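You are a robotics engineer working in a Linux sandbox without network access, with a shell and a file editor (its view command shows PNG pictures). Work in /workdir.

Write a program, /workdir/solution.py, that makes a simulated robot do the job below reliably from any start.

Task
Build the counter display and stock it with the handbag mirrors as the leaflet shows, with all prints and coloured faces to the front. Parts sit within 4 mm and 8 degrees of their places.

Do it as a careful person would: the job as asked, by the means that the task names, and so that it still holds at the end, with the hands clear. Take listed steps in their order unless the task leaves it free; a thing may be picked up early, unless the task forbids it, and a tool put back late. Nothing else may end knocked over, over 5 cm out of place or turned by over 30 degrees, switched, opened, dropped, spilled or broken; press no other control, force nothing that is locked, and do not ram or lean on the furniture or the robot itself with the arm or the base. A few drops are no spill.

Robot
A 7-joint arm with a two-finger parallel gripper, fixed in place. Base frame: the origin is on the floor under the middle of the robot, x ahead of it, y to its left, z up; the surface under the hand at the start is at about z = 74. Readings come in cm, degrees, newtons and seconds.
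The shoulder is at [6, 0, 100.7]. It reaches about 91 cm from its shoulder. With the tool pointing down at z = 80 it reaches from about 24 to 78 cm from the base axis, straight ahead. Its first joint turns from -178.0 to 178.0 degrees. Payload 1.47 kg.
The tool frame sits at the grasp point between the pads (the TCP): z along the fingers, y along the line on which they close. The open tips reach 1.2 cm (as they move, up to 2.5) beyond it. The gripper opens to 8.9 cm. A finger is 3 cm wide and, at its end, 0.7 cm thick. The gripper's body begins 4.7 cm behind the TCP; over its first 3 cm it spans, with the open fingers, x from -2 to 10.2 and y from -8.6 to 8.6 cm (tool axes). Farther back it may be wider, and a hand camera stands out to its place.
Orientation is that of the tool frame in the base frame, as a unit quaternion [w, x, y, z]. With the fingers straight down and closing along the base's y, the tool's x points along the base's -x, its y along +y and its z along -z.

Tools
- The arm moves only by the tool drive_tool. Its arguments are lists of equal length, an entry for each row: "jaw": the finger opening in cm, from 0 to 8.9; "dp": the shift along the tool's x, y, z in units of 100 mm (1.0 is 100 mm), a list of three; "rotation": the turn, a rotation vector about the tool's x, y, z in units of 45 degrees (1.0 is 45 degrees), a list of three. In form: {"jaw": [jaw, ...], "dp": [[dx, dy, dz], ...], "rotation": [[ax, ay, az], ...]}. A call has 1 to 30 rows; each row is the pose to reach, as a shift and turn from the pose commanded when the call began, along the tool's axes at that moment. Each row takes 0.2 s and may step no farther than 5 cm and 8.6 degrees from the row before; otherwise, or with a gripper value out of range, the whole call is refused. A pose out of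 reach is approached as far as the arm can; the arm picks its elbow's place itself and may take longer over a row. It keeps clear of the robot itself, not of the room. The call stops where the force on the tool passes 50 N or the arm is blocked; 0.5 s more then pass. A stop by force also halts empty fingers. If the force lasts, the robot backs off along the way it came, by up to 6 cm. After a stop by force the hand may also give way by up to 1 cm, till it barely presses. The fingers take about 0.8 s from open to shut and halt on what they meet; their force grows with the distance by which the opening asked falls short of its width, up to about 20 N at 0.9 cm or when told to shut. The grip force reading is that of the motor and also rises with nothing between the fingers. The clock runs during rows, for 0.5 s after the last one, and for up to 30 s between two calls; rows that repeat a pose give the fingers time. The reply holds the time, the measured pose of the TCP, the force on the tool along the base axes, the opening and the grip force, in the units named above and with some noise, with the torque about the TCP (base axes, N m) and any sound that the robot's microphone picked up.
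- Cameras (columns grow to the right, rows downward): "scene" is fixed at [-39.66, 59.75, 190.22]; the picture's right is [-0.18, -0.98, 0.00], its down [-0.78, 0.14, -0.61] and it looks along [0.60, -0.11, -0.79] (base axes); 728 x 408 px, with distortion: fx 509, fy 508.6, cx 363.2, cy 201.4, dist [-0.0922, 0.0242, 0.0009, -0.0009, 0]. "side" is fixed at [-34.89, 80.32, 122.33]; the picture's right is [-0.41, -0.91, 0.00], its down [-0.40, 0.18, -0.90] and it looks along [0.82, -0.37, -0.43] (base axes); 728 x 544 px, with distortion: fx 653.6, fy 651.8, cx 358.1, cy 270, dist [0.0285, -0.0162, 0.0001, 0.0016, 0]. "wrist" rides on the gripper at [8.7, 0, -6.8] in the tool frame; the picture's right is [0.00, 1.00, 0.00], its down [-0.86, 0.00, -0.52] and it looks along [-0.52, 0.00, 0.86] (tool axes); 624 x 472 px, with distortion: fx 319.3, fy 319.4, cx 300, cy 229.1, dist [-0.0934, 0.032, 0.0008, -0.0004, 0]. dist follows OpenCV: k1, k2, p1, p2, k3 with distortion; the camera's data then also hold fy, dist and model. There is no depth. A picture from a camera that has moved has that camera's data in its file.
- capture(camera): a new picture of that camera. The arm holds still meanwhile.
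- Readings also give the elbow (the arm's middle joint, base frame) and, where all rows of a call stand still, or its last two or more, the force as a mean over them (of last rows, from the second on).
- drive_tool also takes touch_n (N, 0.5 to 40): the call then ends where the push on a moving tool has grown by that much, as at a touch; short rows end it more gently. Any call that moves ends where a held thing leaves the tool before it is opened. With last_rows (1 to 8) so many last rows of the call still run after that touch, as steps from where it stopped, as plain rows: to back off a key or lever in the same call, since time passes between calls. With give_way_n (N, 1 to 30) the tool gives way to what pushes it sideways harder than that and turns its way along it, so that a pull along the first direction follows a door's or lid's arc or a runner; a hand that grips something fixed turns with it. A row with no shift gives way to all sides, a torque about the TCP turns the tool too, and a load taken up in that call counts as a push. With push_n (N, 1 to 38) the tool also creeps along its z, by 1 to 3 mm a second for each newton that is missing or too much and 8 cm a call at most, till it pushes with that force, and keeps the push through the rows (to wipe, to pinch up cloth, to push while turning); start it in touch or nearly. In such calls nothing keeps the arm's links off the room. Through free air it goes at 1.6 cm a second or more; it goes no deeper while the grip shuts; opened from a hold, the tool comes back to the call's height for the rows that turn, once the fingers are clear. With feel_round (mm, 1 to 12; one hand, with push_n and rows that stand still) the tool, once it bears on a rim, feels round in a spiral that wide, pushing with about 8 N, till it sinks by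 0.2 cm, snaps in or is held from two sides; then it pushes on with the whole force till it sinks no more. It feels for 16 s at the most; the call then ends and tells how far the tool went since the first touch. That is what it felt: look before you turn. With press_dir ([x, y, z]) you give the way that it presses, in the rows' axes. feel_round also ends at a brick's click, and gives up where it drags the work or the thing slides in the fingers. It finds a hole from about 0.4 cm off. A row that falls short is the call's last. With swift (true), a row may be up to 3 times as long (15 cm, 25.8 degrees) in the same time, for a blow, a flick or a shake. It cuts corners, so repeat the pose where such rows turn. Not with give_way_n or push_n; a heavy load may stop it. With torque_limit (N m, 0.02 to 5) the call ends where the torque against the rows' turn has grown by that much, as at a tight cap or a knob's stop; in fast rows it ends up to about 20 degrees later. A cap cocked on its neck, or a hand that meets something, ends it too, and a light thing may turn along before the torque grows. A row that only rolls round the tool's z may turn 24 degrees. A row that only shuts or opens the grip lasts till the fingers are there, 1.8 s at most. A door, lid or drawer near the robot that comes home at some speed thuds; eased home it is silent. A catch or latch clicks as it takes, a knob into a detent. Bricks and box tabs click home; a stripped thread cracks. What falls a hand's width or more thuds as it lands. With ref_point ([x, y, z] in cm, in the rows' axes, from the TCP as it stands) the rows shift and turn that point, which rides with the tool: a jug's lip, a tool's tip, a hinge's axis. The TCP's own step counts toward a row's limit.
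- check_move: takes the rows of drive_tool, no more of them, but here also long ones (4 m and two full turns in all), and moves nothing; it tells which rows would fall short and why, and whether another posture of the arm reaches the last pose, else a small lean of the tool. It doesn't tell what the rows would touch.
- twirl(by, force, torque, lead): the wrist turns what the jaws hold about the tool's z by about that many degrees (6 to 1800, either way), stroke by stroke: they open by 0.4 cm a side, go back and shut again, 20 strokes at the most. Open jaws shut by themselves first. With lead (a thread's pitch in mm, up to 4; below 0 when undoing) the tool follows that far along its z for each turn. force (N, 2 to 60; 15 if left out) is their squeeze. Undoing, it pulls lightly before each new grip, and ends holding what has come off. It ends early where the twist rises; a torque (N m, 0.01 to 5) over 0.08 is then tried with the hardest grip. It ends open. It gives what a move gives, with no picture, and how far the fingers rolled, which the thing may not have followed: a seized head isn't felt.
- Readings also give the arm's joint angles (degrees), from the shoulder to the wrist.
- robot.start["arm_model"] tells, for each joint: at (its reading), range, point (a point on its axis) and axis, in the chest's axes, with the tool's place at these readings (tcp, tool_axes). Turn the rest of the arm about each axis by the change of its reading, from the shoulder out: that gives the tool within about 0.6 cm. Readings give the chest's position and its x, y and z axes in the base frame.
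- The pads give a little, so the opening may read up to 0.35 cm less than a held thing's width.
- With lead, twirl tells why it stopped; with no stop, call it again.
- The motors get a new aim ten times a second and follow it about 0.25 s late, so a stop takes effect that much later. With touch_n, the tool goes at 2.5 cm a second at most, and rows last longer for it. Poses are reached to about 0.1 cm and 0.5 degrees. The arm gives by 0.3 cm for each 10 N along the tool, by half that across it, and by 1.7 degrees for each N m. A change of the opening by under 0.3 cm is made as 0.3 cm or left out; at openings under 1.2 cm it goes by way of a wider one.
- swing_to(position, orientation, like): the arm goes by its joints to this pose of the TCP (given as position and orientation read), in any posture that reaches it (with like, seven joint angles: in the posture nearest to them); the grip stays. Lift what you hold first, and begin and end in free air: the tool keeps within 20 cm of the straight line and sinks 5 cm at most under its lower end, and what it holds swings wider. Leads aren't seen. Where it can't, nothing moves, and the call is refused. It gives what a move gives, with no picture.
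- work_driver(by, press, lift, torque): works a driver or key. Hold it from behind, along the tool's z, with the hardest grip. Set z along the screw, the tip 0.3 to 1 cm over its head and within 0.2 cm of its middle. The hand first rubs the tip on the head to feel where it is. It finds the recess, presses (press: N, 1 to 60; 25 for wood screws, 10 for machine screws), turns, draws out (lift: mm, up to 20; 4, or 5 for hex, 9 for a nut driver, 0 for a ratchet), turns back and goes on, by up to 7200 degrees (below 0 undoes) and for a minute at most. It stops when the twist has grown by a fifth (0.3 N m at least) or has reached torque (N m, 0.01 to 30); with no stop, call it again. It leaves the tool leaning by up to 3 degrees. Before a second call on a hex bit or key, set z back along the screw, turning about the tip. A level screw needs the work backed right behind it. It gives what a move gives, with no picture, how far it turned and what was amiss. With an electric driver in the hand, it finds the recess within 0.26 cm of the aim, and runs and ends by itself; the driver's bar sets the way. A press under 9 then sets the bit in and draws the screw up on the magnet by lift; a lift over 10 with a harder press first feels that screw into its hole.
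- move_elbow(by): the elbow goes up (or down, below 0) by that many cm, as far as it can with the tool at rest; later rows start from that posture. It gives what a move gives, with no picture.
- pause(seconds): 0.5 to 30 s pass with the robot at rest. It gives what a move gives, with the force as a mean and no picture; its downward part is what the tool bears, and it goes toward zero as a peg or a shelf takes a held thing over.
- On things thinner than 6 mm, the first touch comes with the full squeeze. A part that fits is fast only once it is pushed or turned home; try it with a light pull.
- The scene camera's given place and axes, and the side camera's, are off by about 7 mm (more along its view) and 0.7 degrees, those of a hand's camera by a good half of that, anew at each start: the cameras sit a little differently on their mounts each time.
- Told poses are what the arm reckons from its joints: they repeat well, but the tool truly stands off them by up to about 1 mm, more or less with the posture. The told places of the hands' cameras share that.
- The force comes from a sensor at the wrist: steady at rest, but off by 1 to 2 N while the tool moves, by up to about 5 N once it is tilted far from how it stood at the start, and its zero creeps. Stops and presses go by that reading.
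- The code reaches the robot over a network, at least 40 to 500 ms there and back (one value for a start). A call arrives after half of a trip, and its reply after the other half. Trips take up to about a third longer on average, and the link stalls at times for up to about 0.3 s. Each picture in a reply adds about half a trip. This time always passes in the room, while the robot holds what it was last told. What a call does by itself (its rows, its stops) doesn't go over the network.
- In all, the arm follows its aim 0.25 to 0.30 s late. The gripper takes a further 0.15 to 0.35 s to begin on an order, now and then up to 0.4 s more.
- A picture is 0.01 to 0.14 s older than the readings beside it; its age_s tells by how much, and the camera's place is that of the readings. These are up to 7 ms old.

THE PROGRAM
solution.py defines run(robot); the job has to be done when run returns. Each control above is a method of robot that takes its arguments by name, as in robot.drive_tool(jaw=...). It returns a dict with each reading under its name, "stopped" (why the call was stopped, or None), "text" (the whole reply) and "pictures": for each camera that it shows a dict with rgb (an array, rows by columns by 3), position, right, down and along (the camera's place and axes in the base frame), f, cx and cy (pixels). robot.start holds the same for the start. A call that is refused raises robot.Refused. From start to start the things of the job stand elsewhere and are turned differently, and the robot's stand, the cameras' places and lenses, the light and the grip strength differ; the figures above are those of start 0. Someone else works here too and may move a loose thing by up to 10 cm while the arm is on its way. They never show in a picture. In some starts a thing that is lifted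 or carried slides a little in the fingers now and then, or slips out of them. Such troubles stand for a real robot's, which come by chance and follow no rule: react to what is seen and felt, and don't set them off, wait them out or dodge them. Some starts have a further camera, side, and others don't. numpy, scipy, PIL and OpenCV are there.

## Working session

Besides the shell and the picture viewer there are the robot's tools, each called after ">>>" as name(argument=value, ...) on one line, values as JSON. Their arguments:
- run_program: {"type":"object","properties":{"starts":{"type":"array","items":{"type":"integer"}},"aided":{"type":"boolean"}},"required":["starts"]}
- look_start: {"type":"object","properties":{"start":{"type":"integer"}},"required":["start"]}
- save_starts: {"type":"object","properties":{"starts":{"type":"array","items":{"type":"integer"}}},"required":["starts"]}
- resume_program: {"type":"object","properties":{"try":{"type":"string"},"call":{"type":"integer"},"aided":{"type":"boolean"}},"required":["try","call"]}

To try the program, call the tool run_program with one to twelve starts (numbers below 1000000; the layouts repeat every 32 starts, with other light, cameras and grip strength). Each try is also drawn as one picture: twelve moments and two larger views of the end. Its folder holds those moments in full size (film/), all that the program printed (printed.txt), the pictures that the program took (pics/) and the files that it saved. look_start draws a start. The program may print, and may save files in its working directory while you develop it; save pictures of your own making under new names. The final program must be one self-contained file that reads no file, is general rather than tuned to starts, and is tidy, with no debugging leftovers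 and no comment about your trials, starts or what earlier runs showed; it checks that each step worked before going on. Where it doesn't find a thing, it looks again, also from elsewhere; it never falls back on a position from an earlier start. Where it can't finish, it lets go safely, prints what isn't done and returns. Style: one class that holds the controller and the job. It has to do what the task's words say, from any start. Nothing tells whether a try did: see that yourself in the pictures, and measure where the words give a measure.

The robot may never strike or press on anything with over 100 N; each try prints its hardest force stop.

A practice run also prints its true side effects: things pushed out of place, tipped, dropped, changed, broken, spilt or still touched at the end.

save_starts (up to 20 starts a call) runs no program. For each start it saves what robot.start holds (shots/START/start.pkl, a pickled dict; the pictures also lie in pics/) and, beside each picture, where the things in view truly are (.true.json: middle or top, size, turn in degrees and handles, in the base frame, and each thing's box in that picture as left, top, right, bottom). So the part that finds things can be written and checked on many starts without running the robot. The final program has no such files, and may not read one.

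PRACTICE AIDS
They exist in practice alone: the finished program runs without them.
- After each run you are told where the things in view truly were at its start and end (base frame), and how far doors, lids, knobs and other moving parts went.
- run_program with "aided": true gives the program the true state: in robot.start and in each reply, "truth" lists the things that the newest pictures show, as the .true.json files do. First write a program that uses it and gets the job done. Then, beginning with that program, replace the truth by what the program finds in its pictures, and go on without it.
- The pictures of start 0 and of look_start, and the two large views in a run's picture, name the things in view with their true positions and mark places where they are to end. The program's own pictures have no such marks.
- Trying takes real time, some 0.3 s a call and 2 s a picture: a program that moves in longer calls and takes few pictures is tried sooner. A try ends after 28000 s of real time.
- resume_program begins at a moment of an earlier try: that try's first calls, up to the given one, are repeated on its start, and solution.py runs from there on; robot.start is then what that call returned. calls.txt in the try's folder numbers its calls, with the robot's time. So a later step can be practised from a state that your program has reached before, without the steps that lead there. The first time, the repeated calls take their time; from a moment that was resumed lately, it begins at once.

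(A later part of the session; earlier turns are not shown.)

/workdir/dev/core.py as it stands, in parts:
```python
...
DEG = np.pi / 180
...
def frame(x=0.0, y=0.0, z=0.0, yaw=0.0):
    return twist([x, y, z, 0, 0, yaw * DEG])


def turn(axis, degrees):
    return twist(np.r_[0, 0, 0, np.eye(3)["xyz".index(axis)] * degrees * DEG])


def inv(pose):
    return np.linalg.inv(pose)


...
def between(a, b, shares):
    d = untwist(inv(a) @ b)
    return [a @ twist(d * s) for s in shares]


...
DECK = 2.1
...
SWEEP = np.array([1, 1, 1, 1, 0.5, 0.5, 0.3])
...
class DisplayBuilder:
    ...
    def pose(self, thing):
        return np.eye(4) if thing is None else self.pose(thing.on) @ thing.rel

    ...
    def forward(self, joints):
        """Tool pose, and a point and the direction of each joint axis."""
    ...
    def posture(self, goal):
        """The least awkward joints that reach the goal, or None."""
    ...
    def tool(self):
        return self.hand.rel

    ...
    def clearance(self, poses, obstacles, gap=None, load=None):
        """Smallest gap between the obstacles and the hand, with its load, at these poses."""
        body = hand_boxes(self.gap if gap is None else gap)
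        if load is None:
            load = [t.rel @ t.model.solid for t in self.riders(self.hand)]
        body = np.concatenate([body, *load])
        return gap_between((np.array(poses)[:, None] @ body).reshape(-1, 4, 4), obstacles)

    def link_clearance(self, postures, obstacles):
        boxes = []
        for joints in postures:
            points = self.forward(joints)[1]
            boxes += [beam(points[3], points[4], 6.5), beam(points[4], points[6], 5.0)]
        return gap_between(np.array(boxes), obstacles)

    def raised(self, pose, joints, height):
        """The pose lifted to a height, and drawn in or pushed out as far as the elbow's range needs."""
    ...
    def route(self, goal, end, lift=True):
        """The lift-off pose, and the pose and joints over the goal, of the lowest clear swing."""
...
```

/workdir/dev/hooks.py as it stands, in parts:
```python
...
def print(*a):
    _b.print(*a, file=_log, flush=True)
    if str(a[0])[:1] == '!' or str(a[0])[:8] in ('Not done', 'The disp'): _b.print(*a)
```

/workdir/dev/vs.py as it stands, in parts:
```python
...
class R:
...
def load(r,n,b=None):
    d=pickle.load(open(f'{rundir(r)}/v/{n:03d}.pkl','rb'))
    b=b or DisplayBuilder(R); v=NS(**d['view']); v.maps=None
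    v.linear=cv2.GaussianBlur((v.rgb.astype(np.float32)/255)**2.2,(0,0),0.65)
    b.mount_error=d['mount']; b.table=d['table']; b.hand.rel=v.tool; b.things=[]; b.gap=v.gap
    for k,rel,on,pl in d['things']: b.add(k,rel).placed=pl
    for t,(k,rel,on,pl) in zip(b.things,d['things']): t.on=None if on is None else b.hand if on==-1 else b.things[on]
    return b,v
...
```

```bash
cd /workdir && sed -n 1500,1770p dev/core.py
```

```text
        shifts = [apply(turn("z", a), [length, 0, 0]) for a in range(0, 360, 15) for length in (2.5, 5, 8, 12)]
        shifts = [s for s in shifts if all(room(s * k) > min(0.1, room(s * 0)) - 0.2 for k in np.linspace(0.1, 1, 10))]
        tools = [frame(*spot) @ downward(azimuth, tilt) @ frame(x=-1.52 * np.sign(tilt), z=-finger_reach(0))
                 for azimuth in range(0, 360, 30) for tilt in (0, 20, -20, 35, -35, -50)]
        postures = [(tool, joints) for tool in tools if self.clearance([tool, tool @ frame(z=-STANDOFF)], obstacles, 0) > 0.2
                    and (joints := self.posture(tool)) is not None and self.link_clearance([joints], obstacles) > 0.5]
        postures.sort(key=lambda p: self.strain(p[1]) + 5 * p[0][2, 2])
        for shift, (tool, joints) in product(sorted(shifts, key=merit, reverse=True)[:20], postures):
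            end = frame(*shift) @ tool
            if self.clearance(between(tool, end, np.linspace(0, 1, 8)), obstacles, 0) > 0.2 and self.inverse(end, joints) is not None:
                return tool, shift
        return None

    def spare(self, kind):
        return [t for t in self.known() if t.kind == kind and not t.placed]

    # ------------------------------------------------------------ taking and placing

    def pick(self, move):
        """Take the part as planned and lift it out."""
        part, grip, opening = move.part, move.grip, move.grip.opening + move.start.wider

        def aim(shaded=False):
            self.track(part, self.snap(), shaded)
            return self.pose(part) @ move.start.spin @ grip.tool

        self.set_jaw(opening)
        self.travel(move.start.pose @ grip.tool @ frame(z=-STANDOFF))
        goal = aim()
        self.glide(goal @ frame(z=-STANDOFF + 2))
        free = self.glide(goal, 0.5, touch_n=6)
        if apart(self.tool, goal)[0] > (0.6 if free else 0.3):
            self.glide(goal @ frame(z=-STANDOFF))
            aim()
            raise NoWay(f"the {part.kind} is out of reach") if free else Trouble(f"the fingers met something beside the {part.kind}")
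        goal = aim(shaded=True)
        if part.loose and self.clearance([goal], self.obstacles([part]), grip.width) < 0.25:
            goal = self.skim(goal, finger_reach(grip.width) - finger_reach(opening))
        self.glide(goal, 1.0)
        self.set_jaw(0)
        if abs(self.gap - grip.width) > min(0.5, 0.6 * grip.width):
            self.let_go(opening)
            self.lose(part, "was missed by the fingers")
        offset = untwist(inv(self.tool @ grip.pinch) @ self.pose(part) @ move.start.spin @ grip.tool @ grip.pinch)
        part.hints, taken = [self.pose(part), move.end.pose], self.aim
        part.on, part.rel = self.hand, grip.pinch @ twist(offset * [1, 0, 1, 0, 1, 0]) @ inv(grip.tool @ grip.pinch)
        self.grip, self.hold = grip, part.rel
        lifted = self.glide(frame(z=DEPTH[part.kind] + 1.5) @ self.aim, 0.6)
        view = self.snap()
        if part.loose:
            self.hold = self.fit([part], [view], (0.1, 0.1, 0.1, 1.5, 3, 2.5), grip.pinch).pose
        if not (lifted and self.check_hold(part, view)):
            self.glide(taken, 0.3, touch_n=5)
            self.put(part, self.pose(part), None)
            self.let_go(opening)
            self.lose(part, "did not come up as it should")

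    def skim(self, goal, growth):
        """Feel for the ground under a low grip; the pose from which the tips, which grow as they shut, just reach it."""
        self.glide(frame(z=0.3) @ goal, 1.0)
        return goal if self.glide(frame(z=-0.55 - growth) @ goal, 0.1, touch_n=2.5) else self.tool @ frame(z=-growth)

    def drag(self, part, tool, shift):
        """Slide the part along under the shut finger tips."""
        self.setbacks[id(part), "drag"] += 1
        self.set_jaw(0)
        self.travel(tool @ frame(z=-STANDOFF))
        if self.glide(frame(z=0.6) @ tool, 0.5, touch_n=5) and not self.glide(frame(z=-1.5) @ tool, 0.1, touch_n=4):
            self.glide(frame(*shift) @ self.aim, 0.4, push_n=7, press_dir=(-self.aim[2, :3]).tolist())
            part.rel = frame(*shift) @ part.rel
        self.glide(self.aim @ frame(z=-STANDOFF), 1.5)
        self.aim = self.tool
        self.lose(part, "had to be slid into the open")

    def let_go(self, opening):
        self.set_jaw(opening)
        self.glide(self.aim @ frame(z=-STANDOFF), 1.5)

    def insert(self, part, seat, spin):
        """Carry the part over its seat and lower it till it stands."""
        depth, hosts = seat.depth, [host.part for host, _ in seat.hosts if host.part is not None]

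        def above(height):
            return self.seat_pose(seat) @ frame(z=height) @ spin @ inv(part.rel)

        def look():
            view = self.snap()
            for host in hosts[:1]:
                self.refresh(self.root(host), view)
            for host in hosts:
                if host.on is not None:
                    self.refine(host, view)
            self.check_hold(part, view)

        self.travel(above(depth + 5))
        look()
        self.glide(above(depth + 3.5))
        self.glide(above(depth + 0.7), 0.5, touch_n=8)
        for offset in SEARCH:
            look()
            if apart(self.tool, above(depth + 0.7))[1] > 0.45:
                self.glide(above(depth + 0.7), 0.5, touch_n=8)
            across = self.tool[:3, 1]
            miss = (self.seat_pose(seat) @ spin - self.pose(part))[:3, 3]
            miss += offset[0] * np.cross([0, 0, 1], across) + offset[1] * across
            home = frame(*miss + (self.tool - self.aim)[:3, 3]) @ self.aim
            touched = not (self.glide(frame(z=depth + 0.4) @ home, 0.5, touch_n=8)
                           and self.glide(frame(z=-0.8) @ home, 0.1, touch_n=5))
            short = (self.pose(part) - self.seat_pose(seat) @ spin)[2, 3]
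            if not hosts or touched and short < min(1.2, max(0.45 * depth, depth - 0.55)):
                return
            self.glide(above(depth + 0.7), 0.5)
        raise Trouble(f"the {part.kind} does not go in")

    def carrier(self, seat):
        return seat.hosts[0][0].part if len(seat.hosts) == 1 else self.base

    def set_down(self, move):
        """Set the held part down at the end of the move, and see that it stays there."""
        part, seat, spin = move.part, move.end.seat, move.end.spin
        part.hints = [part.hints[0], move.end.pose]
        self.insert(part, seat, spin)
        self.put(part, self.seat_pose(seat) @ spin, self.carrier(seat))
        part.loose = part.on is None
        self.let_go(move.grip.opening)
        self.track(part, self.snap())

    def claim(self, seat):
        """Count a part that stands in the seat as placed; whether there is one."""
        for part in self.spare(seat.kind):
            offset = inv(self.seat_pose(seat)) @ self.pose(part)
            distance, angle = min((apart(turn("z", a), offset) for a in SYMMETRY.get(seat.kind, [0])), key=lambda d: d[1])
            if part is not self.held and distance < 0.35 and angle < 16 and offset[2, 2] > np.cos(6 * DEG):
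                spin = turn("z", -heading(offset[:3, 0]) if seat.kind == "post" else 180 * (offset[0, 0] < 0))
                self.put(part, self.pose(part) @ spin, self.carrier(seat))
                seat.part, part.placed, part.loose = part, True, False
                return True
        return False

    def carry_out(self, move, seat):
        """Make the move; if it goes wrong, that grip and its like are less likely to be chosen again at that station."""
        station = move.start
        try:
            if not self.held:
                self.pick(move)
            station = move.end
            self.set_down(move)
        except (Trouble, self.robot.Refused) as trouble:
            if not self.base.lost:
                self.setbacks[id(move.part), seat.name] += 1
                for grip in GRIPS[move.part.kind] if move.part.loose else [move.grip]:
                    if np.all(np.array(apart(grip.tool, move.grip.tool)) < (0.7, 12)):
                        self.setbacks[station.name, id(grip)] += 12 if self.held or isinstance(trouble, NoWay) else 2
            raise

    def advance(self, seat):
        """Move a part towards the seat, else look for one again, else slide one free; False if none of that can be done."""
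        move = self.plan_for(seat)
        if move:
            self.carry_out(move, seat)
            return True
        for part in self.of_kind(seat.kind):
            if part.lost and part.searches < 3:
                self.find(part)
                return True
            if part.loose and not (part.lost or self.held) and self.setbacks[id(part), "drag"] < 4 and (way := self.plan_drag(part)):
                self.drag(part, *way)
        print(f"{seat.name.capitalize()}: there is no way to bring a {seat.kind}.")
        return False

    def fill(self, seat):
        """Bring a part to the seat, starting afresh after each mishap from how things stand then."""
        for attempt in range(14):
            try:
                if attempt:
                    self.rise()
                for thing in [t for t in self.things if t.lost]:
                    if thing.searches < (1 if thing.kind in GRIPS else 3):
                        self.find(thing)
                if self.base.lost or self.claim(seat) or not self.advance(seat) or self.claim(seat):
                    break
            except (Trouble, self.robot.Refused) as trouble:
                print(f"{seat.name.capitalize()}: {trouble}.")
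        self.stow()

    def stow(self):
        """Put away a part that is still in the hand."""
        for _ in range(4):
            move = self.held and self.plan_move(self.held, self.stopovers(self.held))
            if not move:
                return
            try:
                self.rise()
                self.set_down(move)
            except (Trouble, self.robot.Refused):
                self.setbacks[move.end.name, id(move.grip)] += 12

    # ------------------------------------------------------------ the whole job

    def list_seats(self):
        """The leaflet's steps in their order: each part's name and kind, and where it stands on what."""
        def seat(name, kind, *hosts):
            return SimpleNamespace(name=name, kind=kind, hosts=hosts, depth=DEPTH[kind], part=None)

        base, hands = SimpleNamespace(part=self.base), (("left", -1), ("right", 1))
        sides = [seat(f"{name} side", "side", (base, frame(11.2 * s, 0, DECK + 0.1))) for name, s in hands]
        steps = {level: seat(f"{level} step", "step", *[(side, frame(0, y, z)) for side in sides])
                 for level, (y, z) in zip(("bottom", "middle", "top"), LEDGES)}
        posts = [seat(f"{name} post", "post", (base, frame(8.5 * s, 8, DECK - DEPTH["post"]))) for name, s in hands]
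        signs = [seat("price ticket", "ticket", (base, frame(0, -8.2, DECK - DEPTH["ticket"]))),
                 seat("header sign", "header", *[(post, frame(z=16.3)) for post in posts])]
        rows = [[seat(f"{colour} mirror of the {level} row", colour, (steps[level], frame(x, 0, 0.6)))
                 for colour, x in zip(colours, (-6.7, 0, 6.7))] for level, colours in ROWS.items()]
        self.stages = [sides, list(steps.values()), posts, signs, *rows]
        self.seats = sum(self.stages, [])

    def inspect(self):
        """Look the display over from all sides, and clear each seat whose part is not seen in it."""
        views = self.look_round(apply(self.pose(self.base), [0, 0, 9]), 32)
        fit = self.fit(self.family(self.base), views, (0.2, 0.2, 0.1, 0.15, 0.15, 0.5))
        if fit.share < 0.35:
            self.lose(self.base, "is not where it was")
        self.base.rel = fit.pose
        for seat in self.seats:
            part = seat.part
            if part is not None and (part.kind in FRONTS):
                fit = self.fit([part], views, (0.1, 0.1, 0.1, 1, 1, 1))
                if fit.count > 60 and fit.share < 0.3:
                    seat.part, part.placed = None, False
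                    self.lose(part, "is not in its place")

    def build(self):
        """Go through the leaflet's steps, each seat twice if need be, and again while the inspection finds fault."""
        for _ in range(3):
            for seat in [seat for stage in self.stages for seat in 2 * stage]:
                if seat.part is None and all(host.part for host, _ in seat.hosts) and not self.held:
                    self.fill(seat)
            try:
                if self.base.lost and not self.find(self.base):
                    return
                self.inspect()
                if all(seat.part for seat in self.seats):
                    return
            except (Trouble, self.robot.Refused) as trouble:
                print(f"Inspection: {trouble}.")

    def withdraw(self):
        """Take the hand up and away from the work."""
        try:
            self.rise()
            self.travel(frame(self.shoulder[0] + 32, 0, self.table + 42) @ downward(180))
        except (Trouble, self.robot.Refused) as trouble:
            print(f"Withdrawing: {trouble}.")

    def run(self):
        if self.survey():
            self.list_seats()
            self.build()
        self.withdraw()
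        undone = [seat.name for seat in self.seats if seat.part is None] if self.seats else ["the whole display"]
        print(f"Not done: {', '.join(undone)}." if undone else "The display is built and stocked.")


def run(robot):
    DisplayBuilder(robot).run()
```

```bash
cd /workdir && sed -n 850,945p dev/core.py; cat dev/hooks.py; cat dev/exp8.py; cat dev/vs.py
```

```text
        for reach in (6, 5, 4, 3, 2, 2) if calibrate else (4, 3, 2, 1.6, 1.6):
            rows, offsets, weights, trust = [np.zeros((0, len(doubt)))], [[]], [[]], [[]]
            for view, seen, motion in sights():
                lead = np.zeros(seen.pixels.shape)
                if reach == 6:
                    lead = motion @ self.best_shift([(view, seen, motion)], np.array([0.7, 0.7, 0.5, 0.005, 0.005, 0.015]))
                if calibrate:
                    motion = np.concatenate([motion, -self.pixel_motion(seen, self.camera(view))], 2)
                seen.pixels += lead
                offset, strength = self.nearest_edges(view, seen, reach)
                offset += (lead * seen.normals).sum(1)
                rows.append((seen.normals[:, :, None] * motion).sum(1))
                offsets.append(offset), weights.append(strength), trust.append(seen.trust)
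            rows, offsets, weights, trust = (np.concatenate(v) for v in (rows, offsets, weights, trust))
            drift = np.r_[untwist(inv(axes) @ pose @ inv(prior) @ axes), untwist(self.mount_error)][:len(doubt)]
            step = np.zeros(len(doubt))
            for _ in range(4):
                miss = offsets - rows @ step
                weight = weights * trust / (1 + (miss / (0.3 * reach)) ** 2) ** 1.5 / (0.6 ** 2 * max(1, len(rows) / 150))
                normal = rows.T @ (rows * weight[:, None]) + np.diag(doubt ** -2)
                step = np.linalg.solve(normal, rows.T @ (weight * offsets) - drift / doubt ** 2)
            pose = axes @ twist(step[:6]) @ inv(axes) @ pose
            if calibrate:
                self.mount_error = self.mount_error @ twist(step[6:])
        share = (trust * weights * np.exp(-(miss / 1.1) ** 4)).sum() / max(trust.sum(), 1)
        return SimpleNamespace(pose=pose, share=share, count=len(rows), doubt=np.linalg.inv(normal)[:6, :6])

    def vantage(self, target, azimuth, pitch, distance):
        """Tool pose from which the hand camera looks at the target, pitch degrees down."""
        tool = downward(azimuth, 58.84 - pitch)
        camera = tool @ MOUNT
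        return frame(*(np.asarray(target) - camera[:3, 2] * distance - camera[:3, 3])) @ tool

    # ------------------------------------------------------------ finding things

    def overview(self, azimuths, radius=47.0):
        """Pictures from high above the counter, in these directions from the shoulder."""
        views = []
        for azimuth in azimuths:
            spot = apply(frame(*self.shoulder[:2], self.table, azimuth), [radius + 9, 0, 0])
            with suppress(NoWay):
                self.travel(self.vantage(spot, azimuth + 180, 100, 52))
                views.append(self.snap())
        return views or [self.snap()]

    def look_at(self, target, azimuth, pitch, distance):
        """A picture of the target from as near to the wished side as the arm can safely come; or None."""
        obstacles = self.obstacles()
        for swing, steeper, farther in sorted(product((0, 20, -20, 45, -45), (0, 12, 25), (0, 6, 13)),
                                              key=lambda c: abs(c[0]) + 1.5 * c[1] + 3 * c[2]):
            tool = self.vantage(target, azimuth + swing, min(pitch + steeper, 100), distance + farther)
            if np.linalg.norm((tool[:3, 3] - self.shoulder)[:2]) < 68 and self.clearance([tool], obstacles) > 3.5:
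                joints = self.posture(tool)
                if joints is not None and self.strain(joints) < 3 and self.link_clearance([joints], obstacles) > 3:
                    with suppress(NoWay):
                        self.travel(tool)
                        return self.snap()
        return None

    def look_round(self, target, distance, swing=0):
        """Pictures of the target from above and from three sides."""
        azimuth = heading(target - self.shoulder)
        views = [self.look_at(target, azimuth + swing + side, pitch, distance)
                 for side, pitch in ((-100, 62), (180, 85), (100, 62), (20, 60))]
        views = [view for view in views if view is not None]
        return views if len(views) > 1 else views + self.overview((azimuth - 15, azimuth + 15))

    def colours_at(self, view, points, but=()):
        """Colours, taken against the counter, of those of the points that the view shows."""
        pixels, shown = self.project(view, points)
        shown &= ~hidden(points, self.camera(view)[:3, 3], self.blockers(view, but))
        columns, rows = np.round(pixels[shown]).astype(int).T
        return log_colour(view.linear[rows, columns]) - self.counter

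    def read_counter(self, views, centre, reach):
        """Take the commonest near-grey colour on the counter round the centre as the reference for all colours."""
        points = np.c_[centre + self.random.uniform(-reach, reach, (4000, 2)), np.full(4000, self.table)]
        colours = np.vstack([self.colours_at(view, points) for view in views]) + self.counter
        near = (np.abs(colours[:, 1:]) < 0.4).all(1)
        for _ in range(5):
            self.counter = np.median(colours[near], 0)
            near = (np.abs(colours - self.counter) < (0.35, 0.08, 0.08)).all(1)

    def cues(self, thing, rest):
        """For each colour of the thing, as it lies in the given way: points that have it and points that do not."""
        if thing.kind in ("leaflet", "plan"):
            return [("white", *thing.model.probes)]
        cues = []
        for colour, parts in LOOKS[thing.kind].items():
            boxes = rest @ thing.model.boxes[parts]
            low, high = corners(boxes).min((0, 1)), corners(boxes).max((0, 1))
            points = self.random.uniform(low - (2.5, 2.5, 0), high + (2.5, 2.5, 0), (20000, 3))
            layers = 1 if high[2] - low[2] < 3 or colour == "white" else 4
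            points[:, 2] = high[2] - 0.15 - self.random.integers(layers, size=len(points)) * (high[2] - low[2]) / 5
            riders = [rest @ inv(self.pose(thing)) @ self.pose(t) @ t.model.boxes for t in self.family(thing)[1:]]
            if riders:


# ======== development hooks
import pickle, time, os
np.set_printoptions(precision=3, suppress=True, linewidth=170)
def p6(T):
    d = untwist(T); return np.round(np.r_[d[:3], d[3:] / DEG], 2).tolist()
MID = {'side': 3.85, 'step': 0.9, 'post': 9.65, 'ticket': 1.6, 'header': 2.75}
class Spy:
    def __init__(s, robot, b): s._r, s._b = robot, b
    def __getattr__(s, k): return getattr(s._r, k)
    def swing_to(s, **k):
        q0, t0 = np.round(s._b.joints / DEG).tolist(), s._b.last['t']
        try: r = s._r.swing_to(**k)
        except s._r.Refused as e:
            print('   swing REFUSED', str(e)[:200], q0, np.round(k['like']).tolist(), np.round(s._b.tool[:3, 3]).tolist(), np.round(k['position']).tolist()); raise
        d = np.abs(np.array(r['joint angles']) - k['like']).max()
        if d > 6 or r['t'] - t0 > 7: print('   swing OFF', round(d), 'dt', round(r['t'] - t0, 1), q0, np.round(k['like']).tolist(), np.round(r['joint angles']).tolist())
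        return r
class Dev(DisplayBuilder):
    nv = 0
    def __init__(self, robot):
        super().__init__(robot); self.robot = Spy(robot, self)
    def take_reply(self, r):
        self.last = r
        extra = [l for l in r['text'].split('\n') if l.split(':')[0] not in r or 'sound' in l.split(':')[0] or 'heard' in l]
        if extra or r['stopped']: print('   reply t', r['t'], (r['stopped'] or '')[:70], extra)
        return super().take_reply(r)
    def glide(self, goal, pace=3.0, **o):
        r = super().glide(goal, pace, **o)
        if ('touch_n' in o or 'push_n' in o) and getattr(self, 'verbose', 1): print('     glide', pace, o, 'err', p6(frame(*(self.tool[:3,3]-goal[:3,3])) @ twist(np.r_[0,0,0,untwist(self.tool @ inv(goal))[3:]])), 'F', self.force)
        return r
    def plan_for(self, seat):
        t0 = time.time(); p = super().plan_for(seat)
        if p is None: return p
        G = p.start.pose @ p.grip.tool; E = p.end.pose @ p.grip.tool
        print(f" plan {p.part.kind} -> {p.end.name} cost {p.cost:.2f} pinch {p6(p.grip.tool @ p.grip.pinch)[:3]} w {p.grip.width} gcost {p.grip.cost} look {np.round(p.grip.tool[:3,0],2)} z {np.round(p.grip.tool[:3,2],2)} worldz {np.round(G[:3,2],2)} -> {np.round(E[:3,2],2)} open {p.grip.opening} {time.time()-t0:.1f}s")
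        return p
    def drag(self, part, tool, shift):
        print(f"  nudge {part.kind} {np.round(shift, 1).tolist()} from {np.round(self.middle(part), 1).tolist()} tilt {np.arccos(min(1, -tool[2, 2])) / DEG:.0f}"); super().drag(part, tool, shift)
    def fill(self, seat):
        print('\n==', seat.name, 't', self.last['t']); super().fill(seat)
    def inspect(self):
        print('\n== inspect', 't', self.last['t']); super().inspect()
    def search(self, thing, views, centre, radius):
        q = getattr(self, 'quiet', 0); self.quiet = 1; t0 = time.time(); r = super().search(thing, views, centre, radius); self.quiet = q
        print(f"  search {thing.kind} r {radius} v{[v.n for v in views]} share {r.share:.2f} n {r.count} {p6(r.pose)} {time.time()-t0:.1f}s {self.true_off(thing, r.pose, views)}"); return r
    def true_off(self, thing, pose, views):
        T = [t for v in views for t in (getattr(v, 'truth', None) or [])]
        if not T: return ''
        c = apply(pose, [0, 0, MID.get(thing.kind, 3.0)]); t = min(T, key=lambda t: np.linalg.norm(c - t['centre']))
        return f"TRUE {t['name']} off {np.round(t['centre'] - c, 2)} tilt {t['tilt']} vs {np.arccos(min(1, pose[2, 2])) / DEG:.0f}"
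    def right_way_round(self, thing, views):
        self.quiet = 1; r = super().right_way_round(thing, views); self.quiet = 0
        print(f"  found? {thing.kind} v{[v.n for v in views]} share {r.share:.2f} n {r.count} {p6(r.pose)} {self.true_off(thing, r.pose, views)}"); return r
    def set_jaw(self, o):
        super().set_jaw(o)
        if o == 0: print('     shut', self.gap, self.last['grip_force'], self.force)
    def insert(self, part, seat, spin):
        super().insert(part, seat, spin); print('     seated', p6(inv(self.seat_pose(seat) @ spin) @ self.pose(part)))
    def snap(self, camera='wrist'):
        rep = self.robot.capture(camera=camera)
        v = self.view_from(rep['pictures'][camera], camera == 'wrist'); self.hand.rel = v.tool; v.n = self.nv; self.nv += 1
        T = rep.get('truth'); T = v.truth = T if T is None or isinstance(T, list) else T['things']
        if T and self.riders(self.hand):
            p = self.riders(self.hand)[0]; c = apply(self.pose(p), [0, 0, MID.get(p.kind, 3.0)])
            t = min(T, key=lambda t: np.linalg.norm(c - t['centre']))
            print(f"     TRUTH v{v.n} {t['name']} off(tool axes) {np.round((t['centre'] - c) @ self.tool[:3, :3], 2)} dz {t['centre'][2] - c[2]:.2f} tilt {t['tilt']} vs {np.arccos(min(1, self.pose(p)[2, 2])) / DEG:.0f} yaw {(t['yaw'] - heading(self.pose(p)[:, 0]) + 90) % 180 - 90:.0f} gap {self.gap}")
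        os.makedirs('v', exist_ok=True)
        ix = lambda t: None if t is None else -1 if t is self.hand else [i for i, u in enumerate(self.things) if u is t][0]
        pickle.dump(dict(view={k: x for k, x in vars(v).items() if k not in ('linear', 'maps')}, mount=self.mount_error, table=self.table, t=self.last['t'],
                         things=[(t.kind, t.rel, ix(t.on), t.placed) for t in self.things]), open(f'v/{v.n:03d}.pkl', 'wb'))
        return v
    def fit(self, group, views, spread, axes=None, start=None, calibrate=False, hunt=True):
        t0 = time.time(); th = group[0]
        before = start if start is not None else th.rel if th.on is self.hand else self.pose(th)
        r = super().fit(group, views, spread, axes, start, calibrate, hunt)
        ax = before if axes is None else axes
        if getattr(self, 'quiet', 0): return r
        print(f"   fit {th.kind}{'*' if th.on is self.hand else ''}+{len(group)-1} v{[getattr(v,'n',-1) for v in views]} share {r.share:.2f} n {r.count} d {p6(inv(ax) @ r.pose @ inv(before) @ ax)} sd {np.round(np.sqrt(np.diag(r.doubt))/[1,1,1,DEG,DEG,DEG],2).tolist()} {time.time()-t0:.1f}s")
        return r
    def locate(self, thing, views, *a, **k):
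        self.quiet = 1; t0 = time.time(); r = super().locate(thing, views, *a, **k); self.quiet = 0
        print('  locate', thing.kind, r, p6(thing.rel), f'{time.time()-t0:.1f}s'); return r

import builtins as _b, sys as _s
_log = open('log.txt', 'w')
def print(*a):
    _b.print(*a, file=_log, flush=True)
    if str(a[0])[:1] == '!' or str(a[0])[:8] in ('Not done', 'The disp'): _b.print(*a)
def run(robot):
    b = Dev(robot); b.run(); print('! t', b.last['t'], 'views', b.nv)
"""contact sheet of a run's saved views: vs.py RUN "[ids]" [cols] [scale] [overlay]"""
import sys, glob, pickle, numpy as np, cv2
sys.path.insert(0,'/workdir/dev'); sys.path.insert(0,'/workdir/tmp')
import core as C
from core import *
from types import SimpleNamespace as NS
class R:
    start=pickle.load(open('/workdir/shots/16/start.pkl','rb'))
def rundir(r):
    r=str(r).split('_'); return sorted(glob.glob(f'/workdir/runs/{int(r[0]):03d}_start'+(r[1] if len(r)>1 else '*')))[0]
def load(r,n,b=None):
    d=pickle.load(open(f'{rundir(r)}/v/{n:03d}.pkl','rb'))
    b=b or DisplayBuilder(R); v=NS(**d['view']); v.maps=None
    v.linear=cv2.GaussianBlur((v.rgb.astype(np.float32)/255)**2.2,(0,0),0.65)
    b.mount_error=d['mount']; b.table=d['table']; b.hand.rel=v.tool; b.things=[]; b.gap=v.gap
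    for k,rel,on,pl in d['things']: b.add(k,rel).placed=pl
    for t,(k,rel,on,pl) in zip(b.things,d['things']): t.on=None if on is None else b.hand if on==-1 else b.things[on]
    return b,v
def draw(b,v,sc=1,things=None,crop=None):
    im=v.rgb; x0=y0=0
    if crop is not None: x0,y0,x1,y1=crop; im=im[y0:y1,x0:x1]
    im=cv2.resize(im,None,fx=sc,fy=sc,interpolation=cv2.INTER_CUBIC if sc>1 else cv2.INTER_AREA)
    for t in (b.things if things is None else things):
        P=b.pose(t); s=b.outline(v,moved(P,t.model.edges),np.concatenate([P@grown(t.model.boxes,-.015),b.blockers(v,[t])]))
        for p in s.pixels: cv2.circle(im,tuple((((p-[x0,y0]+.5)*sc-.5)*16).astype(int).tolist()),12 if sc>1.5 else 6,(0,255,0),-1,cv2.LINE_AA,4)
    return im
def sheet(ims,cols,path='/workdir/tmp/a.png'):
    h=max(i.shape[0] for i in ims); w=max(i.shape[1] for i in ims)
    S=np.zeros((h*((len(ims)+cols-1)//cols),w*cols,3),np.uint8)
    for k,i in enumerate(ims): S[k//cols*h:k//cols*h+i.shape[0],k%cols*w:k%cols*w+i.shape[1]]=i
    cv2.imwrite(path,S[...,::-1])
if __name__=='__main__':
    a=sys.argv; ids=list(eval(a[2])); cols=int(a[3]) if len(a)>3 else 3; sc=float(a[4]) if len(a)>4 else 1; ov=int(a[5]) if len(a)>5 else 0
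    crop=eval(a[6]) if len(a)>6 else None
    ims=[]
    for n in ids:
        b,v=load(a[1],n); im=draw(b,v,sc,None if ov else [],crop); im=np.ascontiguousarray(im)
        cv2.putText(im,str(n),(5,18),0,.6,(255,0,0),2); ims.append(im)
    sheet(ims,cols)
def ortho(b,v,P,x0,x1,y0,y1,res=60,grid=True):
    """plane z=0 of P"""
    X,Y=np.meshgrid(np.arange(x0,x1,1/res),np.arange(y1,y0,-1/res))
    px,ok=b.project(v,apply(P,np.stack([X,Y,0*X],-1)))
    im=cv2.remap(v.rgb,px.astype(np.float32),None,cv2.INTER_CUBIC); im[~ok]=0
    im=(255*(im/255.)**.7).astype(np.uint8)
    if grid:
        for x in np.arange(np.ceil(x0*2)/2,x1,.5):
            for y in np.arange(np.ceil(y0*2)/2,y1,.5): cv2.circle(im,(int(round((x-x0)*res)),int(round((y1-y)*res))),2 if x%1==0 and y%1==0 else 1,(0,255,0) if x*y else (255,0,0),-1)
    return im
```

```bash
cd /workdir && grep -n -i "post" runs/026_start113/log.txt | cut -c1-220 | head -40; cat runs/026_start113/printed.txt | head
```

```text
155:== left post t 266.2
156: plan post -> left post cost 0.25 pinch [0.0, 0.0, 14.4] w 1.4 gcost 0.0 look [-0. -1. -0.] z [ 0.  0. -1.] worldz [-0. -0. -1.] -> [-0.    0.01 -1.  ] open 3.2 1.9s
158:   fit post+0 v[43] share 0.80 n 138 d [0.01, 0.04, 0.0, 0.16, -0.03, 0.01] sd [0.01, 0.06, 0.03, 0.22, 0.06, 0.6] 0.1s
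161:   fit post+0 v[44] share 0.86 n 138 d [-0.0, 0.03, 0.02, 0.24, 0.0, -0.01] sd [0.01, 0.06, 0.02, 0.22, 0.04, 0.6] 0.0s
163:   fit post*+0 v[45] share 0.74 n 113 d [-0.01, -0.02, -0.01, -0.23, 0.03, -0.0] sd [0.02, 0.0, 0.01, 0.04, 0.09, 0.5] 0.2s
164:   fit post*+0 v[45] share 0.83 n 113 d [0.0, -0.02, -0.68, -0.24, 0.05, -0.0] sd [0.03, 0.0, 0.02, 0.04, 0.11, 0.5] 0.0s
165:Left post: there is no clear way.
166: plan post -> slot 2 cost 9.37 pinch [0.0, 0.0, 14.4] w 1.4 gcost 0.0 look [-0. -1. -0.] z [ 0.  0. -1.] worldz [ 0.  0. -1.] -> [-0. -0. -1.] open 3.2 11.0s
168:   fit post*+0 v[46] share 0.80 n 111 d [-0.01, -0.01, -0.01, -0.13, -0.02, 0.0] sd [0.02, 0.0, 0.01, 0.03, 0.09, 0.5] 0.1s
169:   fit post*+0 v[46] share 0.87 n 111 d [0.01, -0.01, -0.68, -0.14, 0.03, 0.0] sd [0.03, 0.0, 0.02, 0.03, 0.12, 0.5] 0.1s
172:   fit post*+0 v[47] share 0.76 n 113 d [-0.01, -0.01, -0.01, -0.1, -0.06, 0.01] sd [0.02, 0.0, 0.01, 0.04, 0.1, 0.5] 0.0s
173:   fit post*+0 v[47] share 0.87 n 113 d [0.0, -0.01, -0.68, -0.11, -0.05, 0.01] sd [0.03, 0.0, 0.02, 0.03, 0.12, 0.5] 0.1s
179:   fit post+0 v[48] share 0.81 n 138 d [0.01, 0.03, 0.0, 0.16, -0.05, -0.0] sd [0.01, 0.06, 0.03, 0.22, 0.05, 0.6] 0.1s
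180: plan post -> left post cost 0.27 pinch [0.0, 0.0, 14.4] w 1.4 gcost 0.0 look [ 0.  1. -0.] z [-0. -0. -1.] worldz [ 0.  0. -1.] -> [-0.    0.01 -1.  ] open 3.2 0.5s
182:   fit post+0 v[49] share 0.88 n 138 d [0.03, -0.07, -0.01, -0.03, -0.08, 0.01] sd [0.02, 0.06, 0.03, 0.22, 0.06, 0.6] 0.1s
185:   fit post+0 v[50] share 0.82 n 138 d [-0.03, -0.08, -0.01, -0.11, 0.11, -0.0] sd [0.01, 0.06, 0.02, 0.24, 0.04, 0.6] 0.1s
187:   fit post*+0 v[51] share 0.83 n 114 d [-0.0, 0.0, -0.01, 0.29, 0.16, 0.01] sd [0.02, 0.0, 0.01, 0.04, 0.09, 0.5] 0.5s
188:   fit post*+0 v[51] share 0.85 n 112 d [-0.01, 0.0, -0.65, 0.28, 0.29, 0.01] sd [0.03, 0.0, 0.02, 0.04, 0.11, 0.5] 0.1s
189:Left post: there is no clear way.
190: plan post -> slot 2 cost 9.50 pinch [0.0, 0.0, 14.4] w 1.4 gcost 0.0 look [ 0.  1. -0.] z [-0. -0. -1.] worldz [ 0.  0. -1.] -> [-0.  0. -1.] open 3.2 6.4s
192:   fit post*+0 v[52] share 0.85 n 114 d [-0.0, -0.01, -0.0, 0.12, 0.16, 0.0] sd [0.02, 0.0, 0.01, 0.04, 0.1, 0.5] 0.1s
193:   fit post*+0 v[52] share 0.85 n 114 d [-0.01, -0.01, -0.61, 0.11, 0.26, 0.0] sd [0.03, 0.0, 0.02, 0.04, 0.12, 0.5] 0.1s
196:   fit post*+0 v[53] share 0.73 n 114 d [-0.0, -0.01, -0.01, 0.05, 0.1, 0.0] sd [0.02, 0.0, 0.01, 0.04, 0.09, 0.5] 0.0s
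197:   fit post*+0 v[53] share 0.70 n 113 d [0.0, -0.01, -0.68, 0.02, 0.23, 0.0] sd [0.03, 0.0, 0.02, 0.04, 0.12, 0.5] 0.1s
203:   fit post+0 v[54] share 0.72 n 139 d [0.03, -0.02, -0.02, 0.0, -0.08, -0.02] sd [0.02, 0.06, 0.03, 0.23, 0.08, 0.6] 0.0s
204: plan post -> left post cost 0.42 pinch [0.0, 0.0, 14.4] w 1.4 gcost 0.0 look [-0.   -0.98  0.17] z [-0.   -0.17 -0.98] worldz [-0.    0.17 -0.98] -> [ 0.05  0.17 -0.98] open 3.2 0.4s
206:   fit post+0 v[55] share 0.88 n 138 d [-0.02, 0.08, -0.01, -0.37, 0.12, 0.03] sd [0.02, 0.06, 0.03, 0.21, 0.06, 0.6] 0.0s
209:   fit post+0 v[56] share 0.90 n 138 d [-0.0, 0.04, 0.03, 0.37, -0.0, -0.01] sd [0.01, 0.05, 0.02, 0.2, 0.04, 0.6] 0.0s
211:   fit post*+0 v[57] share 0.82 n 113 d [0.01, -0.02, 0.0, -0.13, 0.18, -0.05] sd [0.02, 0.0, 0.01, 0.09, 0.09, 0.49] 0.1s
212:   fit post*+0 v[57] share 0.82 n 112 d [-0.04, -0.03, -0.62, -0.17, 0.48, -0.03] sd [0.05, 0.0, 0.06, 0.06, 0.15, 0.5] 0.0s
214:   fit post*+0 v[58] share 0.71 n 113 d [0.01, -0.01, 0.0, -0.02, 0.16, 0.0] sd [0.02, 0.01, 0.01, 0.1, 0.11, 0.49] 0.0s
215:   fit post*+0 v[58] share 0.71 n 112 d [-0.09, -0.03, -0.55, -0.13, 0.59, -0.02] sd [0.05, 0.0, 0.05, 0.06, 0.16, 0.5] 0.0s
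218:   fit post*+0 v[59] share 0.68 n 112 d [0.0, 0.0, 0.0, -0.04, 0.17, -0.03] sd [0.02, 0.0, 0.01, 0.1, 0.09, 0.49] 0.1s
219:   fit post*+0 v[59] share 0.70 n 113 d [-0.08, -0.03, -0.57, -0.14, 0.5, -0.03] sd [0.05, 0.0, 0.05, 0.06, 0.15, 0.5] 0.1s
225:   fit post+0 v[60] share 0.81 n 139 d [0.01, -0.03, -0.01, -0.14, 0.45, -0.01] sd [0.02, 0.06, 0.03, 0.21, 0.06, 0.6] 0.0s
227:== right post t 403.6
228: plan post -> right post cost 0.35 pinch [0.0, 0.0, 14.4] w 1.4 gcost 0.0 look [-0.   -0.98 -0.17] z [ 0.    0.17 -0.98] worldz [ 0.15  0.09 -0.98] -> [-0.17  0.06 -0.98] open 3.2 0.3s
230:   fit post+0 v[61] share 0.82 n 139 d [-0.0, 0.05, 0.01, 0.17, 0.0, 0.01] sd [0.01, 0.06, 0.03, 0.22, 0.06, 0.6] 0.0s
233:   fit post+0 v[62] share 0.82 n 137 d [0.0, 0.03, 0.02, 0.18, -0.02, 0.0] sd [0.01, 0.06, 0.02, 0.22, 0.04, 0.6] 0.1s
235:   fit post*+0 v[63] share 0.71 n 113 d [-0.02, -0.01, -0.02, -0.23, -0.03, 0.06] sd [0.02, 0.0, 0.01, 0.09, 0.09, 0.49] 0.2s
The display is built and stocked.
! t 920.5 views 138
```

```bash
cd /workdir/dev && cat > t_route.py <<'EOF'
from vs import *
import pickle
R.start=pickle.load(open('/workdir/shots/17/start.pkl','rb'))
np.set_printoptions(precision=2,suppress=True,linewidth=170)
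for n in (45,51):
    b,v=load('26_113',n)
    b.base=b.things[0]
    part=b.held
    b.joints=b.posture(b.tool); b.aim=b.tool
    print('joints',b.joints/DEG, b.tool[:3,3])
    seat=b.pose(b.base)@frame(-8.5,8,DECK-1.4)
    for a in range(0,360,30):
        goal=seat@frame(z=6.4)@turn('z',a)@inv(part.rel)
        end=b.posture(goal)
        if end is None: print(a,'none'); continue
        try:
            r=b.route(goal,end); print(a,'ok',r[1][:3,3],end/DEG)
        except NoWay:
            print(a,'noway',goal[:3,3],end/DEG)
            obstacles=b.obstacles()
            ends = [min(1.5, b.clearance([p], obstacles) - 0.3) for p in (b.tool, goal)]
            for height in np.arange(92,130,4.):
                (start, first), (over, last) = b.raised(b.tool, b.joints, height), b.raised(goal, end, height)
                if start is None or over is None: print('   ',height,'None',start is None, over is None); continue
                cl=[b.clearance(between(low, high, np.linspace(0, 1, 14)), obstacles) for low,high in zip((b.tool,goal),(start,over))]
                postures = np.linspace(first, last, 3 + int(np.abs((last - first) * SWEEP).max() / 0.03))
                print('   ',height,np.array(ends),np.array(cl),start[:3,3],over[:3,3],round(b.clearance([b.forward(q)[0] for q in postures], obstacles),2),round(b.link_clearance(postures[::3], obstacles),2))
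            break
EOF
python3 t_route.py
```

```text
joints [  62.36   35.38   -0.03   73.98   -0.13   70.7  -148.89] [35.6  56.41 92.8 ]
0 noway [65.2  33.7  96.31] [  29.4    50.21    0.11   43.37    0.46   86.46 -103.42]
    92.0 [0.84 1.03] [1.14 1.33] [35.6  56.41 92.8 ] [65.2  33.7  96.31] -2.4 6.0
    96.0 [0.84 1.03] [1.14 1.33] [35.6  56.41 96.  ] [65.2  33.7  96.31] -2.41 6.0
    100.0 [0.84 1.03] [1.14 0.61] [ 35.6   56.41 100.  ] [ 62.58  32.23 100.  ] -1.1 6.0
    104.0 [0.84 1.03] [1.14 0.82] [ 35.6   56.41 104.  ] [ 62.58  32.23 104.  ] 2.9 6.0
    108.0 [0.84 1.03] [1.14 0.66] [ 35.6   56.41 108.  ] [ 59.97  30.75 108.  ] 3.57 6.0
    112.0 [0.84 1.03] [1.14 0.66] [ 34.21  53.75 112.  ] [ 57.36  29.28 112.  ] 6.0 6.0
    116.0 [0.84 1.03] [1.14 0.66] [ 32.82  51.1  116.  ] [ 54.75  27.81 116.  ] 6.0 6.0
    120.0 [0.84 1.03] [1.14 0.68] [ 31.43  48.44 120.  ] [ 52.13  26.33 120.  ] 6.0 6.0
    124.0 [0.84 1.03] [1.14 0.66] [ 28.64  43.12 124.  ] [ 49.52  24.86 124.  ] 6.0 6.0
    128.0 [0.84 1.03] [1.14 0.45] [ 27.25  40.47 128.  ] [ 44.29  21.91 128.  ] 6.0 6.0
joints [62.39 34.6  -0.03 75.27 -0.17 70.02 30.8 ] [35.49 56.2  92.81]
0 noway [65.23 33.67 96.37] [29.52 50.11  0.04 43.47  0.17 86.38 76.68]
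    92.0 [0.76 1.03] [1.06 1.33] [35.49 56.2  92.81] [65.23 33.67 96.37] -2.41 6.0
    96.0 [0.76 1.03] [1.06 1.33] [35.49 56.2  96.  ] [65.23 33.67 96.37] -2.42 6.0
    100.0 [0.76 1.03] [1.06 0.61] [ 35.49  56.2  100.  ] [ 62.62  32.19 100.  ] -1.16 6.0
    104.0 [0.76 1.03] [1.06 0.83] [ 35.49  56.2  104.  ] [ 62.62  32.19 104.  ] 2.85 6.0
    108.0 [0.76 1.03] [1.06 0.67] [ 35.49  56.2  108.  ] [ 60.01  30.71 108.  ] 3.64 6.0
    112.0 [0.76 1.03] [1.06 0.67] [ 34.1   53.54 112.  ] [ 57.4   29.23 112.  ] 6.0 6.0
    116.0 [0.76 1.03] [1.06 0.67] [ 32.71  50.89 116.  ] [ 54.79  27.75 116.  ] 6.0 6.0
    120.0 [0.76 1.03] [1.06 0.67] [ 31.32  48.23 120.  ] [ 52.18  26.28 120.  ] 6.0 6.0
    124.0 [0.76 1.03] [1.06 0.67] [ 28.53  42.91 124.  ] [ 49.57  24.8  124.  ] 6.0 6.0
    128.0 [0.76 1.03] [1.06 0.45] [ 27.14  40.26 128.  ] [ 44.35  21.84 128.  ] 6.0 6.0
```

```bash
cd /workdir && awk '/== right side/,/== bottom step/' runs/026_start112/log.txt | cut -c1-175 | head -60
```

```text
== right side t 110.2
 plan side -> right side cost 0.34 pinch [0.0, 3.7, 6.2] w 0.8 gcost 0 look [-0.  1. -0.] z [ 0. -0. -1.] worldz [-0.  0. -1.] -> [-0.  0. -1.] open 2.4 0.0s
   fit parts rack+3 v[19] share 0.85 n 373 d [0.02, 0.04, 0.02, 0.07, -0.14, 0.08] sd [0.01, 0.01, 0.01, 0.05, 0.07, 0.06] 0.2s
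   fit side+0 v[19] share 0.90 n 146 d [0.0, 0.08, -0.0, 0.24, -0.05, -0.04] sd [0.01, 0.02, 0.02, 0.1, 0.08, 0.07] 0.0s
     glide 0.5 {'touch_n': 6} err [-0.0, -0.11, 0.02, 0.08, 0.28, 0.06] F [0.2 0.3 0. ]
   fit parts rack+3 v[20] share 0.89 n 211 d [-0.03, -0.02, -0.02, -0.02, 0.08, -0.05] sd [0.01, 0.0, 0.01, 0.04, 0.05, 0.04] 0.2s
   fit side+0 v[20] share 0.85 n 83 d [0.01, 0.01, -0.01, 0.07, 0.06, 0.14] sd [0.03, 0.02, 0.02, 0.12, 0.07, 0.22] 0.1s
     shut 0.79 28.0 [0.15 0.37 0.03]
   fit side*+0 v[21] share 0.70 n 67 d [-0.01, -0.01, -0.01, 0.17, 0.08, -0.03] sd [0.02, 0.02, 0.01, 0.08, 0.18, 0.46] 0.1s
   fit side*+0 v[21] share 0.80 n 68 d [-0.02, -0.01, -0.68, 0.21, -0.28, -0.05] sd [0.02, 0.02, 0.03, 0.08, 0.18, 0.46] 0.0s
   fit base+1 v[22] share 0.88 n 205 d [-0.07, -0.06, -0.01, -0.02, 0.03, -0.03] sd [0.01, 0.01, 0.02, 0.1, 0.08, 0.04] 0.6s
   fit side*+0 v[22] share 0.81 n 67 d [-0.05, -0.01, -0.01, 0.1, -0.1, -0.07] sd [0.01, 0.02, 0.01, 0.09, 0.15, 0.46] 0.1s
   fit side*+0 v[22] share 0.84 n 68 d [-0.02, -0.01, -0.75, 0.14, -1.33, -0.05] sd [0.02, 0.02, 0.02, 0.09, 0.17, 0.46] 0.1s
     glide 0.5 {'touch_n': 8} err [-0.01, -0.03, -0.0, -0.1, 0.26, -0.15] F [ 0.2  0.1 -0.4]
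   fit base+1 v[23] share 0.89 n 134 d [0.08, 0.01, 0.02, 0.04, -0.14, 0.08] sd [0.01, 0.01, 0.02, 0.1, 0.09, 0.06] 0.1s
   fit side*+0 v[23] share 0.79 n 68 d [-0.02, -0.01, -0.0, 0.13, -0.13, -0.06] sd [0.01, 0.02, 0.01, 0.09, 0.16, 0.46] 0.0s
   fit side*+0 v[23] share 0.83 n 68 d [-0.02, -0.01, -0.75, 0.18, -1.27, -0.07] sd [0.02, 0.02, 0.02, 0.09, 0.17, 0.46] 0.0s
     glide 0.5 {'touch_n': 8} err [0.03, -0.06, 0.04, -0.1, 0.1, -0.15] F [ 0.   0.  -0.6]
   reply t 142.4 stopped in row 11: the force on the tool changed by as much as was ask []
     glide 0.1 {'touch_n': 5} err [0.01, -0.01, 1.68, -0.1, 0.26, 0.01] F [-0.1  0.3 -0.1]
   fit base+1 v[24] share 0.91 n 131 d [-0.01, -0.04, -0.01, -0.01, -0.0, 0.02] sd [0.01, 0.01, 0.02, 0.1, 0.09, 0.06] 0.2s
   fit side*+0 v[24] share 0.81 n 67 d [-0.02, -0.01, -0.0, 0.12, -0.12, -0.05] sd [0.01, 0.02, 0.01, 0.09, 0.16, 0.46] 0.0s
   fit side*+0 v[24] share 0.84 n 68 d [-0.03, -0.01, -0.75, 0.19, -1.27, -0.06] sd [0.02, 0.02, 0.02, 0.09, 0.19, 0.46] 0.0s
     glide 0.5 {'touch_n': 8} err [0.06, -0.04, -0.02, 0.07, 0.01, -0.08] F [ 0.1  0.1 -0.7]
   reply t 147.8 stopped in row 11: the force on the tool changed by as much as was ask []
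     glide 0.1 {'touch_n': 5} err [0.01, -0.06, 1.65, 0.15, 0.1, -0.24] F [-0.3  0.  -0.6]
   fit base+1 v[25] share 0.88 n 130 d [-0.01, 0.04, 0.0, 0.02, -0.0, -0.08] sd [0.01, 0.01, 0.02, 0.1, 0.09, 0.07] 0.2s
   fit side*+0 v[25] share 0.80 n 67 d [-0.05, -0.01, -0.01, 0.13, -0.12, -0.07] sd [0.01, 0.02, 0.01, 0.09, 0.15, 0.47] 0.0s
   fit side*+0 v[25] share 0.84 n 68 d [0.0, -0.0, -0.75, 0.22, -0.84, -0.05] sd [0.02, 0.02, 0.02, 0.09, 0.23, 0.46] 0.0s
     glide 0.5 {'touch_n': 8} err [-0.01, -0.03, 0.01, 0.17, 0.1, -0.11] F [ 0.1  0.1 -0.7]
   reply t 153.1 stopped in row 10: the force on the tool changed by as much as was ask []
     glide 0.1 {'touch_n': 5} err [0.04, 0.02, 1.78, 0.17, 0.1, -0.27] F [-0.2  0.6  0.1]
   fit base+1 v[26] share 0.90 n 130 d [-0.02, -0.02, 0.01, -0.01, 0.01, 0.04] sd [0.01, 0.01, 0.02, 0.1, 0.1, 0.06] 0.2s
   fit side*+0 v[26] share 0.81 n 67 d [-0.02, -0.01, -0.0, 0.13, -0.11, -0.06] sd [0.01, 0.02, 0.01, 0.09, 0.16, 0.46] 0.0s
   fit side*+0 v[26] share 0.85 n 68 d [-0.03, -0.01, -0.75, 0.18, -1.28, -0.06] sd [0.02, 0.02, 0.02, 0.09, 0.19, 0.46] 0.0s
     glide 0.5 {'touch_n': 8} err [0.01, -0.06, -0.03, 0.07, 0.02, -0.17] F [ 0.2  0.  -0.6]
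   reply t 158.0 stopped in row 8: the force on the tool changed by as much as was aske []
     glide 0.1 {'touch_n': 5} err [0.03, -0.05, 1.75, 0.15, 0.11, -0.17] F [-0.6 -0.1  0.1]
   fit base+1 v[27] share 0.90 n 131 d [0.02, -0.02, 0.01, 0.02, -0.01, 0.09] sd [0.01, 0.01, 0.02, 0.1, 0.09, 0.07] 0.2s
   fit side*+0 v[27] share 0.81 n 67 d [-0.02, -0.01, -0.0, 0.13, -0.13, -0.05] sd [0.01, 0.02, 0.01, 0.09, 0.15, 0.46] 0.0s
   fit side*+0 v[27] share 0.84 n 68 d [-0.02, -0.0, -0.75, 0.2, -1.24, -0.06] sd [0.02, 0.02, 0.02, 0.09, 0.19, 0.46] 0.0s
     glide 0.5 {'touch_n': 8} err [0.04, -0.06, -0.02, 0.17, 0.1, -0.06] F [ 0.2  0.2 -0.7]
   reply t 163.4 stopped in row 11: the force on the tool changed by as much as was ask []
     glide 0.1 {'touch_n': 5} err [0.03, -0.04, 1.58, 0.34, 0.1, -0.06] F [-0.3  1.5 -0.9]
   fit base+1 v[28] share 0.90 n 129 d [0.01, 0.03, -0.02, -0.02, -0.01, -0.12] sd [0.01, 0.01, 0.02, 0.1, 0.09, 0.06] 0.3s
   fit side*+0 v[28] share 0.82 n 67 d [-0.02, -0.01, 0.0, 0.12, -0.12, -0.05] sd [0.01, 0.02, 0.01, 0.09, 0.16, 0.46] 0.1s
   fit side*+0 v[28] share 0.84 n 68 d [-0.02, -0.0, -0.75, 0.18, -1.23, -0.07] sd [0.02, 0.02, 0.02, 0.09, 0.16, 0.46] 0.1s
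     glide 0.5 {'touch_n': 8} err [0.06, -0.06, 0.05, 0.06, 0.02, -0.16] F [-0.1  0.2 -0.5]
   reply t 169.2 stopped in row 12: the force on the tool changed by as much as was ask []
     glide 0.1 {'touch_n': 5} err [0.01, -0.11, 1.62, 0.14, 0.1, -0.32] F [ 0.  -0.1 -0.6]
   fit base+1 v[29] share 0.88 n 131 d [0.0, -0.02, -0.01, 0.01, -0.0, 0.07] sd [0.01, 0.01, 0.02, 0.1, 0.09, 0.07] 0.2s
   fit side*+0 v[29] share 0.82 n 67 d [-0.02, -0.01, -0.0, 0.12, -0.12, -0.04] sd [0.01, 0.02, 0.01, 0.09, 0.15, 0.46] 0.0s
   fit side*+0 v[29] share 0.84 n 68 d [-0.03, -0.01, -0.75, 0.18, -1.32, -0.05] sd [0.02, 0.02, 0.02, 0.09, 0.19, 0.46] 0.0s
     glide 0.5 {'touch_n': 8} err [-0.01, 0.0, 0.02, 0.17, 0.1, -0.04] F [ 0.1  0.3 -0.7]
   reply t 174.5 stopped in row 10: the force on the tool changed by as much as was ask []
     glide 0.1 {'touch_n': 5} err [0.03, 0.04, 1.82, -0.16, -0.07, -0.2] F [0.1 0.3 0. ]
   fit base+1 v[30] share 0.88 n 131 d [-0.01, 0.01, 0.0, 0.02, 0.01, -0.1] sd [0.01, 0.01, 0.02, 0.1, 0.09, 0.06] 0.2s
   fit side*+0 v[30] share 0.80 n 67 d [-0.02, -0.01, -0.0, 0.11, -0.13, -0.05] sd [0.01, 0.02, 0.01, 0.09, 0.15, 0.46] 0.1s
   fit side*+0 v[30] share 0.82 n 68 d [-0.02, -0.0, -0.75, 0.17, -1.22, -0.06] sd [0.02, 0.02, 0.02, 0.09, 0.19, 0.46] 0.1s
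     glide 0.5 {'touch_n': 8} err [0.04, -0.02, 0.03, -0.17, -0.06, -0.27] F [ 0.3  0.3 -0.6]
```

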